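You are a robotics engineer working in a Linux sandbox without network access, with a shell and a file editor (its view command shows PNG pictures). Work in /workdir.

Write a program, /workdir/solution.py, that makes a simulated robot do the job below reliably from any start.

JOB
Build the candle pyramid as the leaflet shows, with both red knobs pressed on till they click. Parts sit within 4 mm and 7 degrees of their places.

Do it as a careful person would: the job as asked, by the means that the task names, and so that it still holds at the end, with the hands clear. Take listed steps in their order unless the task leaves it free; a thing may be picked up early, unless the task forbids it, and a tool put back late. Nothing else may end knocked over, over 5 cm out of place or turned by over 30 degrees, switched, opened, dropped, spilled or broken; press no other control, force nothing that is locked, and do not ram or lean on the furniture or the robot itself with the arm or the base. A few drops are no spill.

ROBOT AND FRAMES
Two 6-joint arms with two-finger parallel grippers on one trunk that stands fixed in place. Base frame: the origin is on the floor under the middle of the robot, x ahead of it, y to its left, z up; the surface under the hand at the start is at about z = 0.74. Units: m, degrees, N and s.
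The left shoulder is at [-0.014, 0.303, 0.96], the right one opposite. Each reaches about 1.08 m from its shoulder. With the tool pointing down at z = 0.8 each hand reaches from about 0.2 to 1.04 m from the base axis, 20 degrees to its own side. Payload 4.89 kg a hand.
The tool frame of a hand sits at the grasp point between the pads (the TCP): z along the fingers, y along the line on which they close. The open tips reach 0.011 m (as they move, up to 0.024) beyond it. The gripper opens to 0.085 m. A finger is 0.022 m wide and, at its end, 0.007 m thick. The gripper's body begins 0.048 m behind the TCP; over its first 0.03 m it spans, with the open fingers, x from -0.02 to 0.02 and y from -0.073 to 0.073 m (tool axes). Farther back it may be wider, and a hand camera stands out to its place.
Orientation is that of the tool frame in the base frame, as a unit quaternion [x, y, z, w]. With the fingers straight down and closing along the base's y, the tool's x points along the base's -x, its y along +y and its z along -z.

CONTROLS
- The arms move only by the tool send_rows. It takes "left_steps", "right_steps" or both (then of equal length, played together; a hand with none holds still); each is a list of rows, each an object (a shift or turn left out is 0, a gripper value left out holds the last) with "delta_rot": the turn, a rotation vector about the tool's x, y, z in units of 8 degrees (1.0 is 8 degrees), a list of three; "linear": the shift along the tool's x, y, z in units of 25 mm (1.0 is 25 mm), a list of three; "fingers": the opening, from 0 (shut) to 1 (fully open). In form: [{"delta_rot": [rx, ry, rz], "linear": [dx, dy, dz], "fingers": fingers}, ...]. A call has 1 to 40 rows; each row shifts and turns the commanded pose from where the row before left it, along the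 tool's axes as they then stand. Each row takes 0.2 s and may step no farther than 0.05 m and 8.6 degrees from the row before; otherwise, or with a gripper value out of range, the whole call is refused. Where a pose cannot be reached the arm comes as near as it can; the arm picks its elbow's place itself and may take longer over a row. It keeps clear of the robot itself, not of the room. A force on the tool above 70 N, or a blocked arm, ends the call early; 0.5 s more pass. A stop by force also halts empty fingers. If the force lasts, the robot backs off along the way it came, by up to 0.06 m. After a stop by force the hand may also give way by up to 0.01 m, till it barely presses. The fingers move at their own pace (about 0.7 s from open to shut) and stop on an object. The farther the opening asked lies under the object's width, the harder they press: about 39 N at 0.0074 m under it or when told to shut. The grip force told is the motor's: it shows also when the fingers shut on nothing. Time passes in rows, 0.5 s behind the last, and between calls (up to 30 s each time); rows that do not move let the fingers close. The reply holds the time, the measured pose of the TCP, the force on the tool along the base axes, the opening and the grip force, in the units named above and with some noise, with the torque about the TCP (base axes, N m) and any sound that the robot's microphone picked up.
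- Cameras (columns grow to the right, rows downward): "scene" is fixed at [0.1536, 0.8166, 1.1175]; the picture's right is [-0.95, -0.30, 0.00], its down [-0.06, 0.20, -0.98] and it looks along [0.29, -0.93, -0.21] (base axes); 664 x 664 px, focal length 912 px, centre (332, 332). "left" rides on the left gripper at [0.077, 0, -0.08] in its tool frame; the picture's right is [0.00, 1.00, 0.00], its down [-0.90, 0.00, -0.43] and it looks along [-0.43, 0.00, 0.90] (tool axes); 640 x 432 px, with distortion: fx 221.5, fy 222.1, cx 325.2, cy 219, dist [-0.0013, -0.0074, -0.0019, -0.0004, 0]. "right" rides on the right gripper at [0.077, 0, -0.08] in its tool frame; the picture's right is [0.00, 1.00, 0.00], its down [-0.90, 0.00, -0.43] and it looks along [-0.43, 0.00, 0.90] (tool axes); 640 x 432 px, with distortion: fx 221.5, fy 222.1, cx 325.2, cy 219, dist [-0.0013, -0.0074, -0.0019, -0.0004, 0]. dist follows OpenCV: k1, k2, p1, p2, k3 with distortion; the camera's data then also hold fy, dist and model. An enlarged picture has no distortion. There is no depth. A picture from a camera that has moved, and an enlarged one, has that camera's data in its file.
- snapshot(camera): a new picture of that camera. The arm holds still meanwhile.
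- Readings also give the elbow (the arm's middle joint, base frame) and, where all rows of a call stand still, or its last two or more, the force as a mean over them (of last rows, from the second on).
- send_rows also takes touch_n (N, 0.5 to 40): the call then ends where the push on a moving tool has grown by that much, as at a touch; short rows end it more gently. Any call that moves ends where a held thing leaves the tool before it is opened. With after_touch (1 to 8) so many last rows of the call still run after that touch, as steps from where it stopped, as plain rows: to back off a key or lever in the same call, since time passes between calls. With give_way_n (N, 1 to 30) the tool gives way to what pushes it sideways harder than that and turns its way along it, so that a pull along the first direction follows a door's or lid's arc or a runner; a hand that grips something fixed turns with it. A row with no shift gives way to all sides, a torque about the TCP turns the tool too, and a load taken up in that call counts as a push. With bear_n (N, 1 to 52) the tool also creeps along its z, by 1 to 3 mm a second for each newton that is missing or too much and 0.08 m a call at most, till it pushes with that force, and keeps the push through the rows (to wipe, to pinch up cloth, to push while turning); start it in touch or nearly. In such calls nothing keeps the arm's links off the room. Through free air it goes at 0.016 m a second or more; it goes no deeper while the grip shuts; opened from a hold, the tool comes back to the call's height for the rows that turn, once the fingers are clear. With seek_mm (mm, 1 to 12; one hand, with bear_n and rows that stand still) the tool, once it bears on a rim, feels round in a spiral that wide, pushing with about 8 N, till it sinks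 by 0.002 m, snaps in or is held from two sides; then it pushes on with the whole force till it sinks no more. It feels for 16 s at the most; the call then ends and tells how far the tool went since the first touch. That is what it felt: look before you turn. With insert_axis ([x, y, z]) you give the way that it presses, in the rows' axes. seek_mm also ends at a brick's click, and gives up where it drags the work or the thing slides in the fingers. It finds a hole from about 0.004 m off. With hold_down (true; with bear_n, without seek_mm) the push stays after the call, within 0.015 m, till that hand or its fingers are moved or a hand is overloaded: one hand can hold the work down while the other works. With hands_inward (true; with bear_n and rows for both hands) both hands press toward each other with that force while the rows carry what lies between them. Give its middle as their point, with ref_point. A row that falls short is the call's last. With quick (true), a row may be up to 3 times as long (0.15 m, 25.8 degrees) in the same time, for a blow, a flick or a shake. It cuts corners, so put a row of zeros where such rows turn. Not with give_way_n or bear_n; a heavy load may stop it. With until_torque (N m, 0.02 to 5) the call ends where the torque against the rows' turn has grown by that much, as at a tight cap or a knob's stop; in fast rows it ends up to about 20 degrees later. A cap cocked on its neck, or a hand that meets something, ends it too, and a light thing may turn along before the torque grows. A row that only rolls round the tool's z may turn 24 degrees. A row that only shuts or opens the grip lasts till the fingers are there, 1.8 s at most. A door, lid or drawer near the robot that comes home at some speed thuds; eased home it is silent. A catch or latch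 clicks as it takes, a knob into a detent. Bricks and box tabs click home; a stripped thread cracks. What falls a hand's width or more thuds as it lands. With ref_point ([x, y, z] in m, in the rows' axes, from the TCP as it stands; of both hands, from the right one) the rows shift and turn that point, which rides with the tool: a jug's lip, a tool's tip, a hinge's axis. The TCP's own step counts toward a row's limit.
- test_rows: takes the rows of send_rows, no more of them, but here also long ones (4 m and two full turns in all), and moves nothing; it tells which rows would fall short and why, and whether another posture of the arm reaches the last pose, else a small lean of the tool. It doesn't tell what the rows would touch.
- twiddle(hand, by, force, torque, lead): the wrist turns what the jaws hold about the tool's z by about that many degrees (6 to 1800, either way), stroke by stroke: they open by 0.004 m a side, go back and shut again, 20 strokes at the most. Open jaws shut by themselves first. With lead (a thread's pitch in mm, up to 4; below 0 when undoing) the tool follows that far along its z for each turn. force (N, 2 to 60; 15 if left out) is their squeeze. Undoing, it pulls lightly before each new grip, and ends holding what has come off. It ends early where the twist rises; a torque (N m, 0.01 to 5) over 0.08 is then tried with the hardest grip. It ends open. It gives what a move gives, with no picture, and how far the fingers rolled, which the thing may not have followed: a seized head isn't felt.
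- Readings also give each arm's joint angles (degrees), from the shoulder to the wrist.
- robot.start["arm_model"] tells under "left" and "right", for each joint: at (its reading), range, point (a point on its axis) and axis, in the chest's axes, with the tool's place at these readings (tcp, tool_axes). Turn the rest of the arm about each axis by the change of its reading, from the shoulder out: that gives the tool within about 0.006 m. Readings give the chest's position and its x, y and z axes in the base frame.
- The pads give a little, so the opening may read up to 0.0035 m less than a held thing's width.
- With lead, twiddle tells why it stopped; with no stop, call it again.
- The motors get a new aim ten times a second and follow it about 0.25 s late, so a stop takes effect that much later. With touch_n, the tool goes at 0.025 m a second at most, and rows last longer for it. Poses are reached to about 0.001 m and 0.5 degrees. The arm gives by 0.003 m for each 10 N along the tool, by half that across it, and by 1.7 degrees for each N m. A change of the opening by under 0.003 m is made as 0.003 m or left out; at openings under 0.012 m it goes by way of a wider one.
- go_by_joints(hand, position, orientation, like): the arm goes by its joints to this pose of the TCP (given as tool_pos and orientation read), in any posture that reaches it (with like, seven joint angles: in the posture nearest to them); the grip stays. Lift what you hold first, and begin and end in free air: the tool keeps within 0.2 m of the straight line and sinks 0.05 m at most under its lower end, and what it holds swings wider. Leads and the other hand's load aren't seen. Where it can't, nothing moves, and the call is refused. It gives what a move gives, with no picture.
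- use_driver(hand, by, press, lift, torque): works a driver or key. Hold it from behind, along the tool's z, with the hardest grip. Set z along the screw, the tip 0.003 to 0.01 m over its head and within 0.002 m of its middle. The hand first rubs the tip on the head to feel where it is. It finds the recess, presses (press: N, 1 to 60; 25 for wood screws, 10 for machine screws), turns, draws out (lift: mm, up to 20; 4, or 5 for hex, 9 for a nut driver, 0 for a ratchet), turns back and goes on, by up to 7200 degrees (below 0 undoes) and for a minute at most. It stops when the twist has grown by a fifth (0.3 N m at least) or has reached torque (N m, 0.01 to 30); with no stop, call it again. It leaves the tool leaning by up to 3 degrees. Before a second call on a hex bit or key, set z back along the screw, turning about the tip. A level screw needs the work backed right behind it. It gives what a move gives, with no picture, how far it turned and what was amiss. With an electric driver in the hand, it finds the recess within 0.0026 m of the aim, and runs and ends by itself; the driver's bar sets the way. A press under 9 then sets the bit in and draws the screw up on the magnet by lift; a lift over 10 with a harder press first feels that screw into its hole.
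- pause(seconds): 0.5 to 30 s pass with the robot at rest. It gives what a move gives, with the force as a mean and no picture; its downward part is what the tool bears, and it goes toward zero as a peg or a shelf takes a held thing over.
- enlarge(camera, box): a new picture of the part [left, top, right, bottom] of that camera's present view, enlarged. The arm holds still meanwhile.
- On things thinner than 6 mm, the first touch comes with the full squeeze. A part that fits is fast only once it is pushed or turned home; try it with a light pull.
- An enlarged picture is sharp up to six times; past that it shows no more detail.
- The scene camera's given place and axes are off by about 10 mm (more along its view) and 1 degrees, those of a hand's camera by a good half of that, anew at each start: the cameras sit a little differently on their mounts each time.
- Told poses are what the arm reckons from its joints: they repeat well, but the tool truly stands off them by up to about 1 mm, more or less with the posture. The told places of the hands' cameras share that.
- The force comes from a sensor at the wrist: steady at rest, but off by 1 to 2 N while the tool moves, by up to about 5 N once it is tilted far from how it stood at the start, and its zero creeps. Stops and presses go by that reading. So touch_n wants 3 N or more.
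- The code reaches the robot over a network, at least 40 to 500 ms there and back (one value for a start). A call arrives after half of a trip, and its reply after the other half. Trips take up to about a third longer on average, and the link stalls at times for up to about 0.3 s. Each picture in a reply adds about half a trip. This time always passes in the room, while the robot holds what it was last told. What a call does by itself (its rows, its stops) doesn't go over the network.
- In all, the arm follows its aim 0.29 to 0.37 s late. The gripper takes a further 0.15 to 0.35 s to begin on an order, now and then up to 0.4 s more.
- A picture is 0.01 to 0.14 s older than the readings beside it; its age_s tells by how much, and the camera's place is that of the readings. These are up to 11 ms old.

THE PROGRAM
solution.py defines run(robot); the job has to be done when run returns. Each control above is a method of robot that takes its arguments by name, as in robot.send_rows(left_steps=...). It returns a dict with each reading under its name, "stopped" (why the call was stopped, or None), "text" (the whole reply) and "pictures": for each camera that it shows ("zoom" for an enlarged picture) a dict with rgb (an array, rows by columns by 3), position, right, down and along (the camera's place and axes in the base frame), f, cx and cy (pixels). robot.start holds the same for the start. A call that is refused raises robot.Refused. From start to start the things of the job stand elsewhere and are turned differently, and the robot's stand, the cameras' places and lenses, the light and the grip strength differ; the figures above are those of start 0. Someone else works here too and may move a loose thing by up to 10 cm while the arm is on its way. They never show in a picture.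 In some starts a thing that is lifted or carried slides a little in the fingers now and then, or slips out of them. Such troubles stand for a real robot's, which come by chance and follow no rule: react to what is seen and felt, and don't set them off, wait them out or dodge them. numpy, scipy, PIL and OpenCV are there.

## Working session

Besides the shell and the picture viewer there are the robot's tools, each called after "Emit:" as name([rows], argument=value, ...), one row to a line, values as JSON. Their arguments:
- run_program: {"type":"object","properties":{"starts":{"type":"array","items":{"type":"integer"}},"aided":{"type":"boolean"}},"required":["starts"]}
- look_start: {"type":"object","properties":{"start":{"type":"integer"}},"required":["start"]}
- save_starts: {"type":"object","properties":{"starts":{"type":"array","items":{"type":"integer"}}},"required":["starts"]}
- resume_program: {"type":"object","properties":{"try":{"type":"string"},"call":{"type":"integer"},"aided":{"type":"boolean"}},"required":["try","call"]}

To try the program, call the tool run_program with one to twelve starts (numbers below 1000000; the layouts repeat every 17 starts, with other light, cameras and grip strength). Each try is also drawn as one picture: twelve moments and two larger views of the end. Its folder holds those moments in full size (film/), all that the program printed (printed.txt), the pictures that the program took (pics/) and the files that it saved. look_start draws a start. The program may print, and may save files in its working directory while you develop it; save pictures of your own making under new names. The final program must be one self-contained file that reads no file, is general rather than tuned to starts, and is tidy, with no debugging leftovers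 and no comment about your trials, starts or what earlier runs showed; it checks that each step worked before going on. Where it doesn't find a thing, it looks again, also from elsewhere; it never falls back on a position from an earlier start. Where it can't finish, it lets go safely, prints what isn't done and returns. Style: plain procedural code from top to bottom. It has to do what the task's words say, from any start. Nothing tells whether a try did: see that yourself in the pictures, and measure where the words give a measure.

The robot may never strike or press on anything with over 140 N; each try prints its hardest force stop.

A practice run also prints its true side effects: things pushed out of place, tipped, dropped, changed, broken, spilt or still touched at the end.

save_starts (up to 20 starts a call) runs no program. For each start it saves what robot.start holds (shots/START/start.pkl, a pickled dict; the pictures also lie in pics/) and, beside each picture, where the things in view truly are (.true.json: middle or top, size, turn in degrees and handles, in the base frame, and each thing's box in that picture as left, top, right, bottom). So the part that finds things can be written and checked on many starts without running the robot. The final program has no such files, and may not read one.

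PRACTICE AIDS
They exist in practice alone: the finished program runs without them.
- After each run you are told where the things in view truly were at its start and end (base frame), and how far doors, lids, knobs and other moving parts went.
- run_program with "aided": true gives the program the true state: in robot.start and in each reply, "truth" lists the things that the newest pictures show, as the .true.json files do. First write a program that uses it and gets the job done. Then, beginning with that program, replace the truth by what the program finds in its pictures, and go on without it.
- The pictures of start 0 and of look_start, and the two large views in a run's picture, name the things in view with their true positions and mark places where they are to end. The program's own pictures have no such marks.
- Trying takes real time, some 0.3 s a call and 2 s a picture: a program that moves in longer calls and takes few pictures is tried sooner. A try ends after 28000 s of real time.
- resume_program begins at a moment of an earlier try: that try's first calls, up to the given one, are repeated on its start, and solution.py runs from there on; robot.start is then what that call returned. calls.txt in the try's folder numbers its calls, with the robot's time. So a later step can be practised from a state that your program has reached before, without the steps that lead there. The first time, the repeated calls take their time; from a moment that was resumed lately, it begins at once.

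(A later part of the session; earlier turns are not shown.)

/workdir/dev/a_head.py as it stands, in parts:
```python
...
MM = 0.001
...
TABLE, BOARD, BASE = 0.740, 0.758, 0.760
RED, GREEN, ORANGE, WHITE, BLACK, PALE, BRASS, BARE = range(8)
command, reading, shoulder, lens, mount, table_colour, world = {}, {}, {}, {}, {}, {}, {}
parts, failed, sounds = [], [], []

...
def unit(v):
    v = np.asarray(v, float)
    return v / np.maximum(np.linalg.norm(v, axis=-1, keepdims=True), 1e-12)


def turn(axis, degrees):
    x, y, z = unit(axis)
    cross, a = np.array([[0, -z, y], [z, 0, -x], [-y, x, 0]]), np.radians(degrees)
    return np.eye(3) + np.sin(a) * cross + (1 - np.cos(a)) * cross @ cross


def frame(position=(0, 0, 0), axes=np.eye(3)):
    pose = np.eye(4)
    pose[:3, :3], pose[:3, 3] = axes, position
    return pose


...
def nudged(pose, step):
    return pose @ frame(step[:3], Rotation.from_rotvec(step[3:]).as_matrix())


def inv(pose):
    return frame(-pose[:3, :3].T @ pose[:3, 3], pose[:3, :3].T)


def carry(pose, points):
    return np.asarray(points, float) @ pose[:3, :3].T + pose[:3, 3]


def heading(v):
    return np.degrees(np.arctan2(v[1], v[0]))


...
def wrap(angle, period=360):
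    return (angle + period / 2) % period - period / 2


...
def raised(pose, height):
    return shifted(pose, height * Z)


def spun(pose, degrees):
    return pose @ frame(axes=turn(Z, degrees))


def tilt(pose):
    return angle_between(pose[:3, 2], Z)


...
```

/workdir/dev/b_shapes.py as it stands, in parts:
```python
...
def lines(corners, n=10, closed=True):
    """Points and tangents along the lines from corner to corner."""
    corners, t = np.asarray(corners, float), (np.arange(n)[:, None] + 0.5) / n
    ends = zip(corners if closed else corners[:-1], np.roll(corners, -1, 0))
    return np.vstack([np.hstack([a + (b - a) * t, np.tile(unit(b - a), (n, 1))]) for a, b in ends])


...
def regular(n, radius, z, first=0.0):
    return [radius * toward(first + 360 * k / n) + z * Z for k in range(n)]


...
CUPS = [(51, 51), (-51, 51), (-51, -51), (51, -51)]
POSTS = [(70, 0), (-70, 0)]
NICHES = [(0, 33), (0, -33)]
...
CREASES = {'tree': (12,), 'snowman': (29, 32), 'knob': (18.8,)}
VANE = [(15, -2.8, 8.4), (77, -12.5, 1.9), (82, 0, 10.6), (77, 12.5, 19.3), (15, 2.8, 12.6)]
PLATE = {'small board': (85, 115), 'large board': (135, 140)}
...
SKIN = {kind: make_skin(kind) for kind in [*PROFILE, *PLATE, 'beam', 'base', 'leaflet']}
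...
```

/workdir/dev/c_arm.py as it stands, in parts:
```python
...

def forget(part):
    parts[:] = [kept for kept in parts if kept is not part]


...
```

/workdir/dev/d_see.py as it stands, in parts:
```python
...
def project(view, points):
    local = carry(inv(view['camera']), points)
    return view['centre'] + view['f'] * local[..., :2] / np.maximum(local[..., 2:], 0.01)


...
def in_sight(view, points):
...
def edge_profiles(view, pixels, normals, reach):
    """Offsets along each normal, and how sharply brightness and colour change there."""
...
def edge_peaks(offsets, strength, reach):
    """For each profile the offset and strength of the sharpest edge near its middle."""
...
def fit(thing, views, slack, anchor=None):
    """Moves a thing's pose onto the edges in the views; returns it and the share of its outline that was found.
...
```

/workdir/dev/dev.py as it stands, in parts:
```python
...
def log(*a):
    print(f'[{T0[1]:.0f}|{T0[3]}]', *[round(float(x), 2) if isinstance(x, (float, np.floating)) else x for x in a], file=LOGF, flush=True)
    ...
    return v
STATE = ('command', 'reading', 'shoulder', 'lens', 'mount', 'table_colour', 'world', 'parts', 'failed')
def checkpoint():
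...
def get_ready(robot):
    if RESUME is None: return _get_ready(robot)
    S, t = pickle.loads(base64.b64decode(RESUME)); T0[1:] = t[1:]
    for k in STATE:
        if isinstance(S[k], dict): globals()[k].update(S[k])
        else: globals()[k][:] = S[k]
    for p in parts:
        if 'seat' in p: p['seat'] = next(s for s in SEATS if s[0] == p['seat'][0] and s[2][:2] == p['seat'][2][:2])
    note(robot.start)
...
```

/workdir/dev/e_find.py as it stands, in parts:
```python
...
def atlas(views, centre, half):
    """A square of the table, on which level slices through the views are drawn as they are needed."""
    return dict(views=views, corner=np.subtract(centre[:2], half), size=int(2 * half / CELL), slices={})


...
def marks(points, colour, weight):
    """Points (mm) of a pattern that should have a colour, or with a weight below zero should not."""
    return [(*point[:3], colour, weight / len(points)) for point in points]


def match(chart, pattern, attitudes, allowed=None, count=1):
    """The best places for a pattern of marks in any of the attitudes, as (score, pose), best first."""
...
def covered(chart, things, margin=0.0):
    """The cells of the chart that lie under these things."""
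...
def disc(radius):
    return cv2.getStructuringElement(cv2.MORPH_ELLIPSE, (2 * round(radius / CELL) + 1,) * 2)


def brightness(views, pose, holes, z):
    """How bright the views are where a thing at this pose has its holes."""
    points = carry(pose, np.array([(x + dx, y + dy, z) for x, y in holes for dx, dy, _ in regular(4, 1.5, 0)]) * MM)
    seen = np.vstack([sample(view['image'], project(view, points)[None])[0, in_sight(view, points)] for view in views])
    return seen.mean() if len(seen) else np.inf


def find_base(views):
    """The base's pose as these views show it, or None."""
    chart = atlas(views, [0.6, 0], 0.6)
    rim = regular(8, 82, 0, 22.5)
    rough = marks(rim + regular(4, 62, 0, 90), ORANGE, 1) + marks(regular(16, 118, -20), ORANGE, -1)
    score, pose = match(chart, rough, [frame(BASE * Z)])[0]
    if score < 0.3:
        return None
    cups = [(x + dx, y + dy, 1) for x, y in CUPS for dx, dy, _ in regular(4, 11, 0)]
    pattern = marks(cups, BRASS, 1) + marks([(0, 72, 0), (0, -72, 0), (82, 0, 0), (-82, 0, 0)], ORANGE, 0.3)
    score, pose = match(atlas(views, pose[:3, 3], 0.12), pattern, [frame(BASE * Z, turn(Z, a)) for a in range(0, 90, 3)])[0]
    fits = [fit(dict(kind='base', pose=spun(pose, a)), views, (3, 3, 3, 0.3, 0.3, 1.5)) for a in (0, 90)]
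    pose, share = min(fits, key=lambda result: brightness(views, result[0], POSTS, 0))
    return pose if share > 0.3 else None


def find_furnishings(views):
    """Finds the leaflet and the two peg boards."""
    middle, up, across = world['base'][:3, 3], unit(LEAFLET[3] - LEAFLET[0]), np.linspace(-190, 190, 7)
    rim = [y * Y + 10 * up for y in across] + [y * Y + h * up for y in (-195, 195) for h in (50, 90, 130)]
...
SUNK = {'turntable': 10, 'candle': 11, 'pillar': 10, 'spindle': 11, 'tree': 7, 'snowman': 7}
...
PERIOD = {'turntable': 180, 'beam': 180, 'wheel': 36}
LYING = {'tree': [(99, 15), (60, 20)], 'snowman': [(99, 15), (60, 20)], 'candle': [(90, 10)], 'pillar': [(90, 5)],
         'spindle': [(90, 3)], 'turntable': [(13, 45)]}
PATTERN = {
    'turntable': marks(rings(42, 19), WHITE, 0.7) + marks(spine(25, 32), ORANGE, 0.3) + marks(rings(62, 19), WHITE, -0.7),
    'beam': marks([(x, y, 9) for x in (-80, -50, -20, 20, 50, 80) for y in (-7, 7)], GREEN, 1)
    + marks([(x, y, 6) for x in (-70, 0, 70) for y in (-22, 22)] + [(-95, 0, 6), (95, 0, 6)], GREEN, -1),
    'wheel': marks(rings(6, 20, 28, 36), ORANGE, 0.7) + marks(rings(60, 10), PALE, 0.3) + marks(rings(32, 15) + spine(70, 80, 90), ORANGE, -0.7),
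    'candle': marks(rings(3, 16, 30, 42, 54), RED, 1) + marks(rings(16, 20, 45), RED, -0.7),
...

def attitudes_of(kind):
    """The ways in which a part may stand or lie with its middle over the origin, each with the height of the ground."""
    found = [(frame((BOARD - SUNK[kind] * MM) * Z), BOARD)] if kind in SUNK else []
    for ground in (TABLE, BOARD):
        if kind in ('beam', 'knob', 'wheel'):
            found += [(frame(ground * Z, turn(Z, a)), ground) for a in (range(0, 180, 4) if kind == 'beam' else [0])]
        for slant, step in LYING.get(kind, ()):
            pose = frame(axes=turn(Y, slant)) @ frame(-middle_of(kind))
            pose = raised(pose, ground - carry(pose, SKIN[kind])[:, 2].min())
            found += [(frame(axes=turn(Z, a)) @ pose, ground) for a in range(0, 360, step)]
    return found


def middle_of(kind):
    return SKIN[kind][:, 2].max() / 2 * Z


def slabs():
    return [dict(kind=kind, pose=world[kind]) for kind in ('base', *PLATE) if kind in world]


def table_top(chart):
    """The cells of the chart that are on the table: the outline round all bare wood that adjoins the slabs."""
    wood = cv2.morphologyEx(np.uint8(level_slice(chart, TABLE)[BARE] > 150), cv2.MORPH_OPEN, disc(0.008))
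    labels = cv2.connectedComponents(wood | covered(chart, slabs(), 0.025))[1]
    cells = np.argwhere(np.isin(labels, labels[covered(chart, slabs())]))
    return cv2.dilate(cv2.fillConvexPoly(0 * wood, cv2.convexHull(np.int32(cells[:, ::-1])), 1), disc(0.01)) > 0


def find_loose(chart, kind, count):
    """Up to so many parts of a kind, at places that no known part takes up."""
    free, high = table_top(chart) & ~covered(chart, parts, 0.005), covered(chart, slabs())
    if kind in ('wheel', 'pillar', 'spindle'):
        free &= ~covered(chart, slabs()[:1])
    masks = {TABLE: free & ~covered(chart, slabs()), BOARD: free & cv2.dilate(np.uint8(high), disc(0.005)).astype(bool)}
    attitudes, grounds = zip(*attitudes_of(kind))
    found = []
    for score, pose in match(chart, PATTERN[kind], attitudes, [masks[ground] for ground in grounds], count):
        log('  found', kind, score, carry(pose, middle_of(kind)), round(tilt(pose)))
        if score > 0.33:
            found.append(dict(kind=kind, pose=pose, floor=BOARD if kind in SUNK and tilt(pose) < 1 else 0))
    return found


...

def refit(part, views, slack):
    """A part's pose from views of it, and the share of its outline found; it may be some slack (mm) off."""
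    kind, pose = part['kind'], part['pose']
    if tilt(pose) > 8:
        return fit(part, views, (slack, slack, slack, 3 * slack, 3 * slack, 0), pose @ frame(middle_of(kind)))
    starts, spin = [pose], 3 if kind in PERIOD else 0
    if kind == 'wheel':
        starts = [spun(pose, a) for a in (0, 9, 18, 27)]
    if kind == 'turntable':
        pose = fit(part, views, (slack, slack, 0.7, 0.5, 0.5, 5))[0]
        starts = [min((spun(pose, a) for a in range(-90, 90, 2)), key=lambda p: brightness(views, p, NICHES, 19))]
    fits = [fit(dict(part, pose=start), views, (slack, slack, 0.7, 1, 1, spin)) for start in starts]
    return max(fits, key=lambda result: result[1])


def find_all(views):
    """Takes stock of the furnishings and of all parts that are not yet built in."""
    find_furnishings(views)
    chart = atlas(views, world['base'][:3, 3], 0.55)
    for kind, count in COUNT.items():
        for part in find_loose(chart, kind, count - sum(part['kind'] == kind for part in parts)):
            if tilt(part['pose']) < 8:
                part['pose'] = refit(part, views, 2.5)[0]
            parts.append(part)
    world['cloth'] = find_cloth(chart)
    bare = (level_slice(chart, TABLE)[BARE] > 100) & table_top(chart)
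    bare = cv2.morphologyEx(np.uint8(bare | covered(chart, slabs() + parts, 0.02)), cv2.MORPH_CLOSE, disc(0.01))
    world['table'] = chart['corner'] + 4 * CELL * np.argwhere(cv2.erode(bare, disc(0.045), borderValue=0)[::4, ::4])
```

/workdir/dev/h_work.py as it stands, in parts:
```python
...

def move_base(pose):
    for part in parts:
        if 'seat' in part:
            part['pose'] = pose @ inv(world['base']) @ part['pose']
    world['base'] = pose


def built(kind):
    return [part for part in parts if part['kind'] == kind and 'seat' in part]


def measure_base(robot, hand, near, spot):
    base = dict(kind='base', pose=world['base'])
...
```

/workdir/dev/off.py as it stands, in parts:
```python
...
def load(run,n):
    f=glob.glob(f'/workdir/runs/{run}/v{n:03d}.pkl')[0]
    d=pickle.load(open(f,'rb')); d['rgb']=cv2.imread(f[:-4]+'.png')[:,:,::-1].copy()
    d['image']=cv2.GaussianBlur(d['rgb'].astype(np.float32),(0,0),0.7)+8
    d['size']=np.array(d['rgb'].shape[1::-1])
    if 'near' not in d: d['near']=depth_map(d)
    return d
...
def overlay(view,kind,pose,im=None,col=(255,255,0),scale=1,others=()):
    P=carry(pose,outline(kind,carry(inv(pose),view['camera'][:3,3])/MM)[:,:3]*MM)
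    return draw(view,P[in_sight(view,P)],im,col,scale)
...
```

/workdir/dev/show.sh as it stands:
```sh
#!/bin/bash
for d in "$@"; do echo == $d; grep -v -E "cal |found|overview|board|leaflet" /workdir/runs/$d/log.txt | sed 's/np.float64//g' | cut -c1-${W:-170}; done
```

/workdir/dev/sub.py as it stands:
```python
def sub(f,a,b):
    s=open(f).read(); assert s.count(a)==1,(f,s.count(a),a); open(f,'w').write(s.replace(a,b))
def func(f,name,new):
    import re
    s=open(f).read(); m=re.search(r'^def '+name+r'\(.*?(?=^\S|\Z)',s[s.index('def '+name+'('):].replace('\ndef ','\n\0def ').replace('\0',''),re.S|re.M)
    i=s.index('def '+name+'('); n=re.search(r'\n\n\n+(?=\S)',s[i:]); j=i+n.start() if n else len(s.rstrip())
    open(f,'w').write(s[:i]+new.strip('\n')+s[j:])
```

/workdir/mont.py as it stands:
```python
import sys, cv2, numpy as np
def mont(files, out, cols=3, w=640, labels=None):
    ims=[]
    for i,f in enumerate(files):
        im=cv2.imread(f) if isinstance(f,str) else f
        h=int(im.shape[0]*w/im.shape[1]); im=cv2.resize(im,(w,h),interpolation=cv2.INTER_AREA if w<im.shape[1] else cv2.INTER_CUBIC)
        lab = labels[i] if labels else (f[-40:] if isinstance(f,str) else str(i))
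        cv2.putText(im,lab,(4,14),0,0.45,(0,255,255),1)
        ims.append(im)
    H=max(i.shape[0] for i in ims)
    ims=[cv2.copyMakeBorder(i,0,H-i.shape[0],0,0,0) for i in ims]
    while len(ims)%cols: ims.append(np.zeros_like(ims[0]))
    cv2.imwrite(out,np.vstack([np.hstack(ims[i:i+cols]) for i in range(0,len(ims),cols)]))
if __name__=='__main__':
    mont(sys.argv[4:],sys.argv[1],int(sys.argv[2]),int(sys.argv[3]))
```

Emit:
resume_program(try="runs/019_start0", call=559)

```text
start 0: the program ran to its end; ended at 885 s after 148 calls; force stops 0; side effects: none; picture: runs/020_start0/film.png
truly, at the start (base frame, m): pyramid base middle [0.518, -0.315, 0.751], turned 41.0 degrees; thin candle middle [0.442, -0.045, 0.778], turned -90.0 degrees; thin candle middle [0.442, -0.115, 0.778], turned -90.0 degrees; thin candle middle [0.498, -0.045, 0.778], turned -90.0 degrees; thin candle middle [0.498, -0.115, 0.778], turned -90.0 degrees; turned pillar middle [0.555, -0.02, 0.814], turned -90.0 degrees; turned pillar middle [0.555, -0.14, 0.814], turned -90.0 degrees; wooden tree middle [0.302, -0.012, 0.752], turned 87.0 degrees; wooden snowman middle [0.652, -0.155, 0.751], turned 86.0 degrees; thin spindle middle [0.555, -0.08, 0.817], turned -90.0 degrees; white turntable middle [0.435, -0.535, 0.767], turned -90.0 degrees; green beam middle [0.352, -0.575, 0.764], turned -90.0 degrees; vane wheel middle [0.531, -0.691, 0.778], turned 93.0 degrees; round knob middle [0.395, -0.618, 0.768], turned 126.0 degrees; round knob middle [0.345, -0.697, 0.768], turned -114.0 degrees; green t-shirt middle [0.729, -0.04, 0.775], its own corners (two of the hem, then the upper outer ends) [[0.631, -0.061, 0.742], [0.721, -0.075, 0.741], [0.8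, -0.11, 0.741], [0.694, 0.058, 0.741]], the middle of its top edge [0.826, -0.001, 0.748], 22% lying open
truly, at the end (base frame, m): pyramid base middle [0.518, -0.315, 0.751], turned 41.0 degrees; thin candle middle [0.513, -0.387, 0.781], turned 131.0 degrees; thin candle middle [0.59, -0.32, 0.781], turned -109.0 degrees; thin candle middle [0.524, -0.243, 0.781], turned 161.0 degrees; thin candle middle [0.447, -0.309, 0.781], turned 123.0 degrees; turned pillar middle [0.571, -0.269, 0.816], turned -110.0 degrees; turned pillar middle [0.465, -0.361, 0.816], turned -126.0 degrees; wooden tree middle [0.497, -0.289, 0.791], turned -170.0 degrees; wooden snowman middle [0.54, -0.34, 0.791], turned -140.0 degrees; thin spindle middle [0.518, -0.315, 0.841], turned -87.0 degrees; white turntable middle [0.518, -0.315, 0.771], turned -140.0 degrees; green beam middle [0.518, -0.315, 0.866], turned 41.0 degrees; vane wheel middle [0.518, -0.315, 0.917], turned -30.0 degrees; round knob middle [0.572, -0.269, 0.883], turned -16.0 degrees; round knob middle [0.465, -0.361, 0.883], turned 112.0 degrees; large peg board middle [0.47, -0.605, 0.749], turned -90.0 degrees
```

```bash
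cd /workdir; W=220 ./dev/show.sh $(ls runs | tail -1)
```

```text
== 020_start0
[696|559] knob (70, 0, 112) right slant 0.0 firm 8.0 cost 0.21 
[704|566]   inspect knob [106, 107] share 0.91 moved [-0.55  0.21 -0.48] at [ 0.35 -0.7   0.76] tilt 0.14
[704|566] knob (70, 0, 112) right slant 0.0 firm 8.0 cost 0.54 
[715|574]   shut 23.5 [ 0.4 -0.6  0.7] [-0.09 -0.55  0.25]
[724|583]   top pillar [108, 109] share 0.84 moved [ 0.09 -0.15 -0.15] tilt 0.14
[726|586]   grip loose 110 share 0.91 shift [-0.16  0.01  0.43] foot [0.14 0.1  0.43] turn [ 0.02  0.05 -0.  ]
[726|586]   grip tight 110 share 0.91 shift [-0.07  0.01  0.33] foot [0.07 0.04 0.33] turn [ 0.01  0.04 -0.  ]
[735|592]   lower [-0.1   0.52  0.91] [ 0.2 -0.3  1.8] True []
[735|592]    push 0.0 2.91 [ 0.2 -0.3] []
[737|593]    push 4.0 2.81 [ 0.1 -0.3] []
[739|594]    push 9.1 2.61 [ 0.1 -0.1] []
[741|595]    push 13.3 1.71 [-0.3 -0.7] ['heard: snap']
[742|596]    push 16.0 1.61 [-0.6  0.2] ['heard: snap']
[744|597]    push 18.5 0.21 [-0.7 -0.5] ['heard: snap']
[746|598]    push 20.0 -1.69 [-0.6  0.1] ['heard: snap']
[748|599]    push 24.6 -1.79 [-1.1  0.6] ['heard: snap']
[749|600]    push 29.5 -1.99 [-1.7  1.1] ['heard: snap']
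[751|601]    push 34.6 -2.09 [-2.   0.6] ['heard: snap']
[753|602]    push 39.7 -2.19 [-3.   1.3] ['heard: snap']
[758|605]    unloaded -1.89 [1.3 1.3 0.9] ['heard: snap']
[766|613]   inspect knob [111, 112] share 0.65 moved [ 0.22  0.31 -0.33] at [ 0.47 -0.36  0.87] tilt 0.19
[766|613]   seated knob [ 69.82  -0.5  111.96] -0.0
[766|613] knob (-70, 0, 112) right slant 0.0 firm 8.0 cost 0.22 
[774|620]   inspect knob [113, 114] share 0.96 moved [-0.29  0.44 -0.07] at [ 0.4  -0.62  0.76] tilt 0.23
[774|620] knob (-70, 0, 112) right slant 0.0 firm 8.0 cost 0.22 
[786|628]   shut 23.5 [0.3 0.2 1.3] [ 0.18 -0.71 -0.06]
[797|637]   top pillar [115, 116] share 0.82 moved [-0.69 -0.81  0.18] tilt 0.39
[798|640]   grip loose 117 share 0.86 shift [-0.3   0.04  0.01] foot [-0.46 -0.23  0.01] turn [0.43 1.04 0.  ]
[798|640]   grip tight 117 share 0.87 shift [-0.16  0.06 -0.14] foot [-0.13 -0.05 -0.14] turn [-0.04 -0.17 -0.  ]
[808|646]   lower [0.32 0.78 1.12] [0.4 0.1 2. ] True []
[808|646]    push 0.0 3.12 [0.4 0.1] []
[810|647]    push 3.8 3.02 [0.3 0. ] []
[811|648]    push 8.5 2.92 [0.4 0.1] []
[813|649]    push 12.8 2.52 [0.1 0.3] []
[815|650]    push 15.2 1.72 [-0.5  0. ] ['heard: snap']
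[816|651]    push 19.0 1.42 [-0.2  0.2] ['heard: snap']
[818|652]    push 19.7 -0.98 [0.4 0. ] ['heard: snap']
[820|653]    push 21.9 -2.18 [0.2 0.7] ['heard: snap']
[822|654]    push 27.0 -2.28 [-0.4  0.7] ['heard: snap']
[823|655]    push 31.7 -2.28 [-0.8  0.6] ['heard: snap']
[825|656]    push 36.5 -2.38 [-1.3  0.9] ['heard: snap']
[830|659]    unloaded -2.28 [1.5 1.1 3.4] ['heard: snap']
[837|667]   inspect knob [118, 119] share 0.83 moved [0.37 0.31 0.07] at [ 0.57 -0.27  0.87] tilt 0.76
[837|667]   seated knob [-70.25  -0.1  112.27] 0.0
[837|667] wheel (0, 0, 138) right slant 0.0 firm 11.0 cost 0.02 
[845|674]   inspect wheel [120, 121] share 0.53 moved [-1.2   0.74 -0.02] at [ 0.53 -0.69  0.76] tilt 1.0
[845|674] wheel (0, 0, 138) right slant 0.0 firm 11.0 cost 0.01 
[852|679]   shut 18.0 [ 0.6 -0.1  1.4] [-0.03  0.21 -0.78]
[854|681]    carry [[0.53, -0.69, 0.84], [0.53, -0.69, 0.98], [0.52, -0.31, 0.98], [0.52, -0.31, 0.98]]
[863|688]   top spindle [122, 123] share 0.91 moved [ 0.27 -0.74  0.45] tilt 0.21
[865|691]   grip loose 124 share 0.47 shift [-0.12 -0.    3.09] foot [0.2  0.23 3.09] turn [ 0.13  0.3  -0.83]
[865|691]   grip tight 124 share 0.3 shift [-0.    0.02  0.24] foot [0.04 0.05 0.24] turn [-0.01  0.11 -0.62]
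[874|697]   lower [-0.16  0.23  1.62] [ 0.3 -0.2  2. ] True []
[881|705]   inspect wheel [125, 126] share 0.42 moved [ 0.1   0.74 -0.23] at [ 0.52 -0.31  0.9 ] tilt 0.38
[881|705]   seated wheel [ -0.52  -0.72 137.97] 1.45
[885|707] real 404.89
```

```bash
cd /workdir/dev; python3 - <<'EOF'
from off import *
ims=[]
for n in (120,121,124,126):
    v=load('020_start0',n); th=v['thing']
    pose=refit(th,[v] if n>121 else [load('020_start0',k) for k in (120,121)],3)[0] if n!=124 else fit(th,[v],(1,1,4,1,1,3))[0]
    ims.append(overlay(v,'wheel',pose))
mont(ims,'/workdir/v/m.png',2,800,['120','121','124','126'])
EOF
```

```text
(no output)
```

View /workdir/v/m.png

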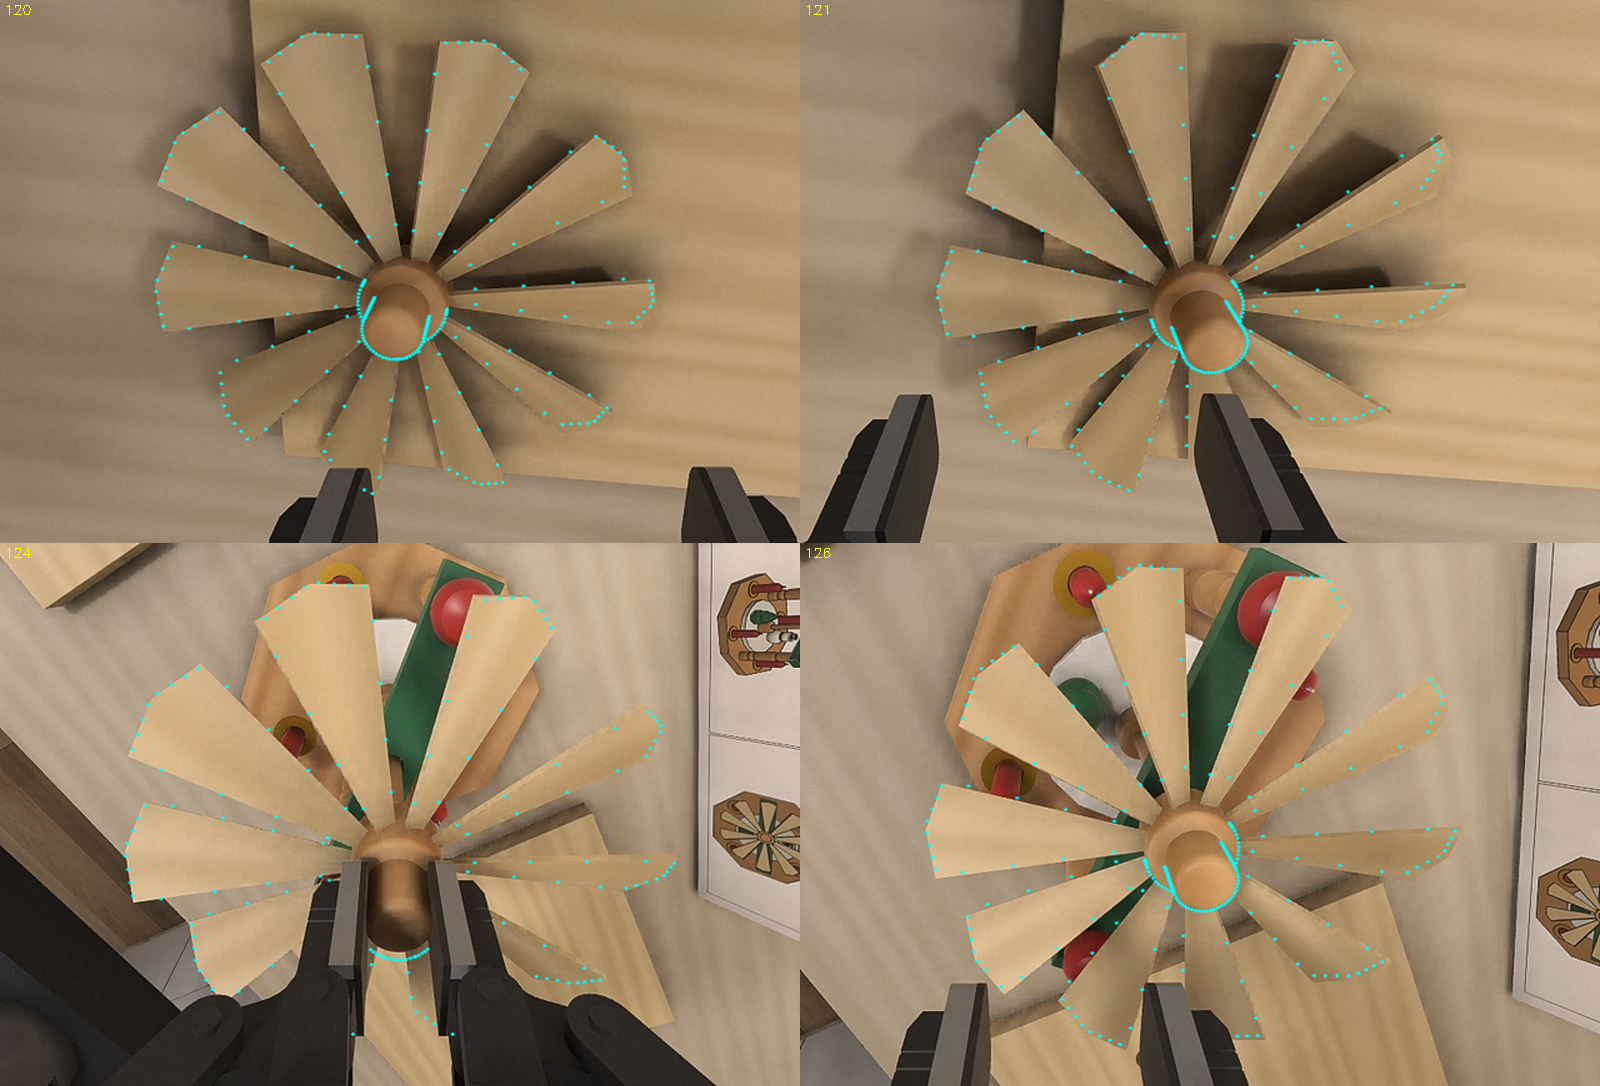

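View /workdir/runs/020_start0/film.png

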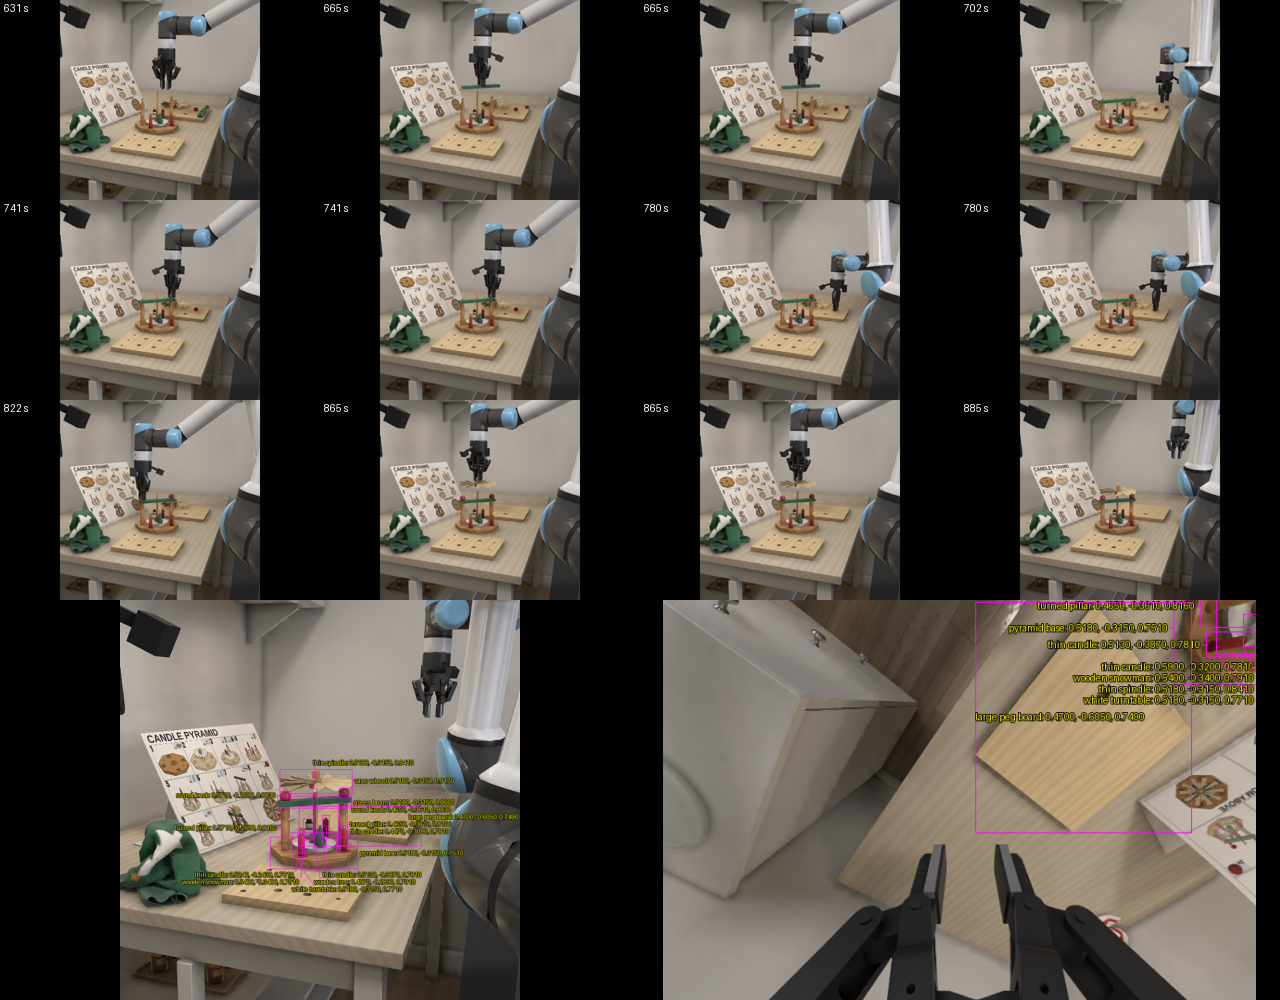

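```bash
cd /workdir/dev; cat > t23.py <<'EOF'
from off import *
import off
G=[[load('020_start0',n) for n in ns] for ns in ((120,121),(124,),(125,126))]
P=[refit(G[0][0]['thing'],G[0],3)[0],fit(G[1][0]['thing'],G[1],(1,1,4,1,1,3))[0],refit(G[2][0]['thing'],G[2],3)[0]]
P[0][2,3]=BOARD; P[2][2,3]=0.897
v0=np.array(VANE,float)
def edges(x,g,v,mask=None):
    pose=nudged(P[g],np.r_[x[15+6*g:18+6*g]*MM,np.radians(x[18+6*g:21+6*g])])
    C=np.vstack([lines((v0+x[:15].reshape(5,3))@turn(Z,36*k).T,6,closed=False) for k in range(10)])
    pts=carry(pose,C[:,:3]*MM); t=C[:,3:]@pose[:3,:3].T; p=project(v,pts); n=unit(project(v,pts+1e-4*t)-p)[:,::-1]*[1,-1]
    return p,n,pts
x=np.zeros(33)
for reach in (6,5,4,3,2,2,1.5):
    E=[]
    for g,V in enumerate(G):
        for v in V:
            p,n,pts=edges(x,g,v); m,s=edge_peaks(*edge_profiles(v,p,n,reach),reach); E.append((g,v,p+m[:,None]*n,n,np.clip((s-.008)/.03,0,1)*in_sight(v,pts)))
    def res(x):
        out=[w*((q-edges(x,g,v)[0])*n).sum(1) for g,v,q,n,w in E]
        return np.r_[np.concatenate(out),x[:15]*.2,x[17]*20,x[29]*5,x[18:20]*20,x[20]*20,(x[0]),x[12]]
    r=least_squares(res,x,loss='cauchy',f_scale=.5*reach/2); x=r.x
    print(np.mean(abs(r.fun)<1),x[15:])
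print((v0+x[:15].reshape(5,3)).round(1).tolist())
VANE[:]=(v0+x[:15].reshape(5,3)).tolist(); ims=[]
for g,V in enumerate(G):
    pose=nudged(P[g],np.r_[x[15+6*g:18+6*g]*MM,np.radians(x[18+6*g:21+6*g])])
    pose,share=fit(dict(kind='wheel',pose=pose),V,(1,1,1,1,1,1)); print(pose[:3,3],tilt(pose),share); ims.append(overlay(V[-1],'wheel',pose))
mont(ims[:2],'/workdir/v/m.png',2,800,['121','124'])
EOF
python3 t23.py
```

```text
0.8936170212765957 [ 0.3143  0.4699 -0.0043  1.1639 -0.0001 -0.0001  0.4806 -0.1268 -2.3149  0.0141 -0.0897  0.517   0.3896  0.091   0.0872  1.222   0.0612  0.2079]
0.9247135842880524 [ 0.2688  0.5541  0.006   1.4689  0.0351  0.0002  0.4852 -0.0873 -2.5627 -0.0083 -0.1542  0.5695  0.4009  0.1091 -0.0934  1.271   0.1273  0.1936]
0.9345335515548282 [ 0.2699  0.5559  0.0062  1.5006  0.043   0.0002  0.4878 -0.0901 -2.5885 -0.0026 -0.1067  0.5486  0.4053  0.1115 -0.1119  1.2649  0.143   0.1856]
0.9427168576104746 [ 0.2663  0.5579  0.0053  1.5056  0.0544  0.0001  0.4942 -0.091  -2.6007 -0.0113 -0.0987  0.5307  0.4085  0.1163 -0.1218  1.2612  0.162   0.1729]
0.9468085106382979 [ 0.2579  0.5675  0.0033  1.5054  0.0656  0.      0.5016 -0.0914 -2.6384 -0.0181 -0.0547  0.5124  0.4176  0.1185 -0.1626  1.2562  0.1948  0.1545]
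0.9500818330605565 [ 0.2607  0.5666  0.0034  1.5013  0.0569  0.0001  0.5003 -0.091  -2.6365 -0.0201 -0.0409  0.5146  0.4216  0.1201 -0.1568  1.2486  0.1972  0.1557]
0.9476268412438625 [ 0.2539  0.5741  0.002   1.5039  0.0871 -0.      0.508  -0.0905 -2.6541 -0.0216 -0.0284  0.5147  0.4328  0.1209 -0.1833  1.2457  0.2147  0.152 ]
[[15.0, -3.4, 11.1], [78.2, -13.2, 4.9], [82.1, -0.3, 13.1], [78.3, 13.2, 19.9], [15.0, 3.4, 13.1]]
[ 0.5315 -0.69    0.7578] 0.22987145431763567 0.8767193932268766
[ 0.5184 -0.3144  0.9303] 0.2617757350354511 0.8152200976327129
[ 0.5177 -0.3143  0.8967] 0.19756559985656244 0.8493051122924914
```

View /workdir/v/m.png

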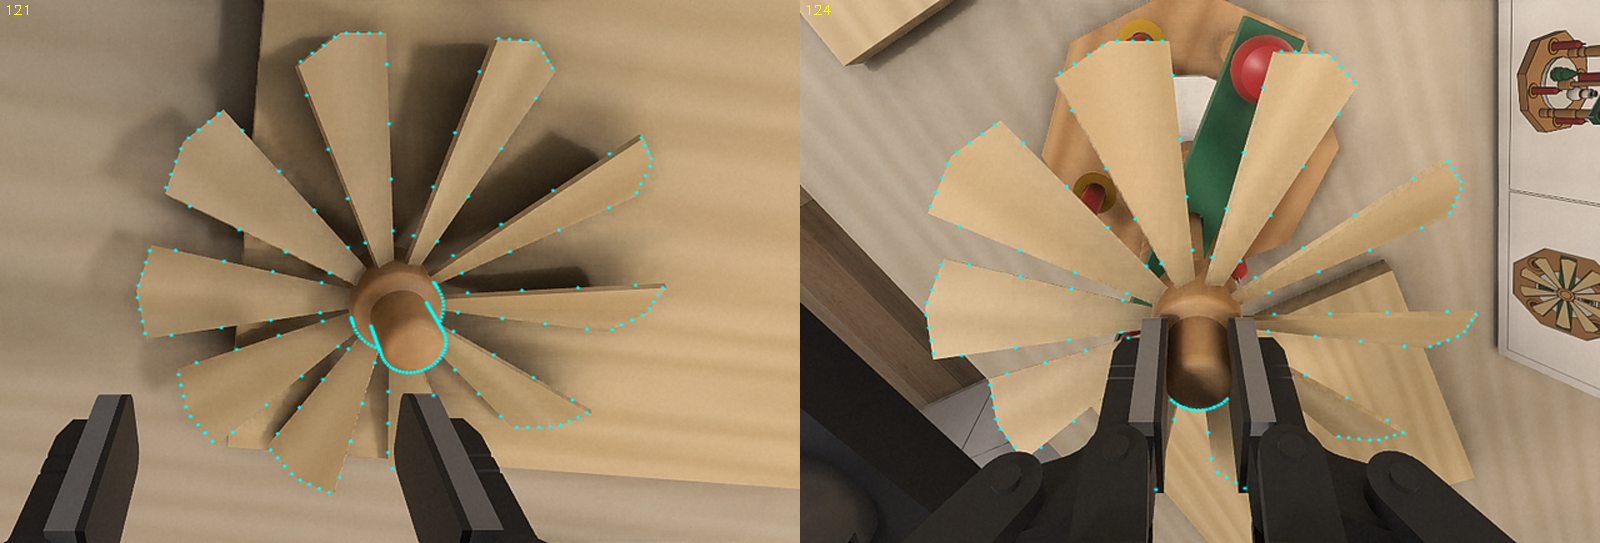

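```bash
cd /workdir/dev; cp -r . /tmp/dev_backup_020; cat > /tmp/e.py <<'EOF'
from sub import *
sub('b_shapes.py',"VANE = [(15, -2.8, 8.4), (77, -12.5, 1.9), (82, 0, 10.6), (77, 12.5, 19.3), (15, 2.8, 12.6)]","VANE = [(15, -3.4, 11.1), (78.2, -13.2, 4.9), (82.1, -0.3, 13.1), (78.3, 13.2, 19.9), (15, 3.4, 13.1)]")
sub('a_head.py',"parts, failed, sounds = [], [], []","parts, failed, mistaken, sounds = [], [], [], []")
sub('dev.py',"'parts', 'failed')","'parts', 'failed', 'mistaken')")
sub('dev.py',"    for k in STATE:\n        if isinstance","    for k in S:\n        if isinstance")

# ---- finding
func('e_find.py','find_base','''
def find_base(views):
    """The base's pose as these views show it, or None."""
    chart = atlas(views, [0.6, 0], 0.6)
    rim = regular(8, 82, 0, 22.5)
    rough = marks(rim + regular(4, 62, 0, 90), ORANGE, 1) + marks(regular(16, 118, -20), ORANGE, -1)
    score, pose = match(chart, rough, [frame(BASE * Z)])[0]
    if score < 0.25:
        return None
    cups = [(x + dx, y + dy, 1) for x, y in CUPS for dx, dy, _ in regular(4, 11, 0)]
    pattern = marks(cups, BRASS, 1) + marks([(0, 72, 0), (0, -72, 0), (82, 0, 0), (-82, 0, 0)], ORANGE, 0.3)
    score, pose = match(atlas(views, pose[:3, 3], 0.12), pattern, [frame(BASE * Z, turn(Z, a)) for a in range(0, 90, 3)])[0]
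    off = heading(pose[:3, 0]) - heading(world.get('base', pose)[:3, 0])
    starts = [spun(pose, wrap(off, 90) - off)] if built('turntable') else [spun(pose, wrap(off + a, 180) - off) for a in (0, 90)]
    fits = [fit(dict(kind='base', pose=start), views, (3, 3, 3, 0.3, 0.3, 1.5)) for start in starts]
    pose, share = min(fits, key=lambda result: brightness(views, result[0], POSTS, 0))
    log('  find base', score, share, pose[:3, 3], heading(pose[:3, 0]))
    return pose if share > 0.3 else None
''')
func('e_find.py','attitudes_of','''
def resting(kind, slant, ground):
    """A part's pose when its axis is so far off the vertical, its middle over the origin and its lowest point on the ground."""
    pose = frame(axes=turn(Y, slant)) @ frame(-middle_of(kind))
    return raised(pose, ground - carry(pose, SKIN[kind])[:, 2].min())


def attitudes_of(kind):
    """The ways in which a part usually stands or lies, each with the height of the ground."""
    found = [(frame((BOARD - SUNK[kind] * MM) * Z), BOARD)] if kind in SUNK else []
    for ground, (slant, step) in itertools.product((TABLE, BOARD), RESTS[kind]):
        pose = resting(kind, slant, ground)
        found += [(frame(axes=turn(Z, a)) @ pose, ground) for a in range(0, 360, step)]
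    return found
''')
sub('e_find.py','''LYING = {'tree': [(99, 15), (60, 20)], 'snowman': [(99, 15), (60, 20)], 'candle': [(90, 10)], 'pillar': [(90, 5)],
         'spindle': [(90, 3)], 'turntable': [(13, 45)]}''','''RESTS = {'tree': [(99, 15), (60, 20)], 'snowman': [(99, 15), (60, 20)], 'candle': [(90, 10)], 'pillar': [(90, 5)],
         'spindle': [(90, 3)], 'turntable': [(13, 45)], 'beam': [(0, 4)], 'knob': [(0, 360)], 'wheel': [(0, 360)]}''')
sub('e_find.py','''def slabs():''','''def sway(kind, slack):
    """The turn about its middle that moves a part's ends by one and a half times the slack (mm)."""
    return np.degrees(1.5 * slack * MM / np.linalg.norm(SKIN[kind] - middle_of(kind), axis=1).max())


def loose_part(kind, pose):
    """A record of a part; its floor is the height under which it is hidden in a hole."""
    return dict(kind=kind, pose=pose, floor=(pose[2, 3] + SUNK[kind] * MM) * (tilt(pose) < 8) if kind in SUNK else 0)


def slabs():''')
func('e_find.py','find_loose','''
def find_loose(chart, kind, count):
    """Up to so many parts of a kind, at places that no known part takes up."""
    taken = [part for part in parts if not part.get('hand') and ('seat' not in part or kind in ('wheel', 'pillar', 'spindle'))]
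    free, high = table_top(chart) & ~covered(chart, taken, 0.005), covered(chart, slabs())
    if kind in ('wheel', 'pillar', 'spindle'):
        free &= ~covered(chart, slabs()[:1])
    trust = free * 0.6 ** sum(covered(chart, [part]) for part in mistaken if part['kind'] == kind)
    masks = {TABLE: trust * ~high, BOARD: trust * cv2.dilate(np.uint8(high), disc(0.005))}
    attitudes, grounds = zip(*attitudes_of(kind))
    found = match(chart, PATTERN[kind], attitudes, [masks[ground] for ground in grounds], count)
    log('  found', kind, [(round(score, 2), carry(pose, middle_of(kind)).round(3).tolist(), round(tilt(pose))) for score, pose in found])
    return [loose_part(kind, pose) for score, pose in found if score > 0.25]
''')
func('e_find.py','refit','''
def refit(part, views, slack):
    """A part's pose from views of it, and the share of its outline found; it may be some slack (mm) off."""
    kind, lean, spin = part['kind'], sway(part['kind'], slack), 4 * (part['kind'] in PERIOD)

    def fitted(start):
        thing = dict(part, pose=start)
        free = fit(thing, views, (slack, slack, slack, lean, lean, spin), start @ frame(middle_of(kind)))
        level = fit(thing, views, (slack, slack, 0.7, 1, 1, spin)) if tilt(start) < 8 else free
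        return level if level[1] > free[1] - 0.08 else free
    starts = [spun(part['pose'], a) for a in ((0, 9, 18, -9) if kind == 'wheel' else (0,))]
    if kind == 'turntable' and 'seat' not in part:
        pose = fitted(part['pose'])[0]
        starts = [min((spun(pose, a) for a in range(-90, 90, 2)), key=lambda p: brightness(views, p, NICHES, 19))]
    return max(map(fitted, starts), key=lambda result: result[1])


def find_near(part, views):
    """Searches close views for a part in any attitude; gives a new record of it and the share of its outline found."""
    kind, step = part['kind'], min(15, int(2 * sway(part['kind'], 4)))
    chart = atlas(views, carry(part['pose'], middle_of(kind)), np.linalg.norm(SKIN[kind] - middle_of(kind), axis=1).max() + 0.035)
    groups = [[pose for pose, _ in attitudes_of(kind) if (tilt(pose) < 1) == upright] for upright in (True, False)]
    for slant in range(0, 45 if kind in PERIOD else 181, step):
        poses = [resting(kind, slant, TABLE + height) for height in np.arange(0.002, 0.06, 0.008)]
        groups.append([frame(axes=turn(Z, a)) @ pose for pose in poses for a in range(0, 360, step)])
    found = sorted((match(chart, PATTERN[kind], group)[0] for group in groups if group), key=lambda result: -result[0])
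    poses = [pose for score, pose in found[:13 if kind == 'knob' else 5] if score > 0.2]
    if kind in ('candle', 'pillar'):
        poses += [pose @ frame(2 * middle_of(kind), turn(X, 180)) for pose in poses if tilt(pose) > 45]
    fits = [refit(loose_part(kind, pose), views, 3) for pose in poses]
    log('   near', [(round(score, 2), round(tilt(pose))) for score, pose in found[:6]], [(round(float(s), 2), round(tilt(p))) for p, s in fits])
    pose, share = max(fits, key=lambda result: result[1], default=(part['pose'], 0))
    return loose_part(kind, pose), share
''')
sub('e_find.py',"""    chart = atlas(views, world['base'][:3, 3], 0.55)
    for kind, count""","""    chart = atlas(views, world['base'][:3, 3], 0.55)
    for kind, count""")
sub('h_work.py','''def built(kind):
    return [part for part in parts if part['kind'] == kind and 'seat' in part]


''','')
sub('h_work.py','''def move_base(pose):
    for part in parts:
        if 'seat' in part:
            part['pose'] = pose @ inv(world['base']) @ part['pose']
    world['base'] = pose


''','')
sub('c_arm.py','''def forget(part):''','''def built(*kinds):
    return [part for part in parts if 'seat' in part and part['kind'] in (kinds or [part['kind']])]


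def move_base(pose):
    for part in built():
        part['pose'] = pose @ inv(world['base']) @ part['pose']
    world['base'] = pose


def forget(part):''')
EOF
PYTHONPATH=. python3 /tmp/e.py; grep -n "inspect\|found" ../runs/015_start13/log.txt | tail -22 | cut -c1-150; cat t9.py
```

```text
19:[93|60]   found turntable 0.86 [ 0.43 -0.53  0.77] 0
20:[93|60]   found beam 0.85 [ 0.35 -0.57  0.76] 0
21:[93|60]   found candle 0.83 [ 0.48 -0.04  0.78] 0
22:[93|60]   found candle 0.83 [ 0.43 -0.05  0.78] 0
23:[93|60]   found candle 0.81 [ 0.49 -0.11  0.78] 0
24:[93|60]   found candle 0.8 [ 0.43 -0.12  0.78] 0
25:[93|60]   found knob 0.85 [ 0.42 -0.66  0.77] 0
26:[93|60]   found knob 0.84 [ 0.36 -0.71  0.77] 0
27:[93|60]   found wheel 0.78 [ 0.53 -0.65  0.78] 0
28:[93|60]   found spindle 0.65 [ 0.54 -0.07  0.82] 0
29:[93|60]   found pillar 0.7 [ 0.54 -0.02  0.81] 0
30:[93|60]   found pillar 0.67 [ 0.55 -0.14  0.81] 0
31:[93|60]   found tree 0.5 [ 0.37 -0.05  0.77] 99
32:[93|60]   found snowman 0.44 [ 0.37 -0.12  0.78] 0
34:[118|69]   inspect turntable [21, 22] share 0.87 moved [-0.34  0.09 -0.48] at [ 0.44 -0.53  0.75] tilt 0.34
41:[163|101]   inspect turntable [26, 27] share 0.78 moved [-0.62  0.08  0.11] at [ 0.48 -0.32  0.75] tilt 0.16
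44:[175|108]   inspect snowman [28, 29] share 0.63 moved [0.09 1.   0.19] at [ 0.38 -0.12  0.75] tilt 0.31
47:[203|125]   inspect turntable [30, 31] share 0.73 moved [ 0.07 -0.1   0.07] at [ 0.48 -0.32  0.75] tilt 0.11
54:[240|150]   inspect snowman [34, 35] share 0.63 moved [-0.29 -0.95  0.16] at [ 0.51 -0.35  0.76] tilt 0.23
57:[253|157]   inspect tree [36, 37] share 0.12 moved [ -4.1    7.98 -17.95] at [ 0.37 -0.07  0.76] tilt 67.03
from off import *
import off
out=[]
def lg(*a):
    if a[0]=='  found': out.append((a[1],a[2],a[3],a[4]))
off.log=lg
ims=[]
for s in range(102,119):
    V=state(f'*_start{s}'); t=time.time(); out.clear(); find_all(V)
    print(s,end=' ')
    for k,sc,c,tl in out:
        T=[x for x in truth(s) if NAMES.get(x['name'])==k]
        print(f"{k[:2]}{sc*100:.0f}/{min([np.linalg.norm(c-x['centre'])/MM for x in T]+[99]):.0f}"+(f'@{tl}' if tl else ''),end=' ')
    print(len(world['cloth']),round(world['cloth'][:,2].max(),3),round(time.time()-t,1))
    pickle.dump((dict(world),list(parts)),open(f'/workdir/v/world{s%17}.pkl','wb'))
    if s in (102,104,110,115):
        ch=atlas(V,world['base'][:3,3],0.55)
        im=np.zeros((440,440,3),np.uint8); im[table_top(ch)]=60; im[covered(ch,slabs())]=120; im[covered(ch,parts)]=(0,0,255)
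        for p in world['cloth']:
            i,j=((p[:2]-ch['corner'])/CELL+.5).astype(int); im[i:i+2,j:j+2]=(0,int(60+(p[2]-.74)*1400),0)
        for p in world['table']:
            i,j=((p[:2]-ch['corner'])/CELL+.5).astype(int); im[i,j]=255
        ims.append(im[::-1,::-1].copy())
mont(ims,'/workdir/v/a.png',4,440)
```

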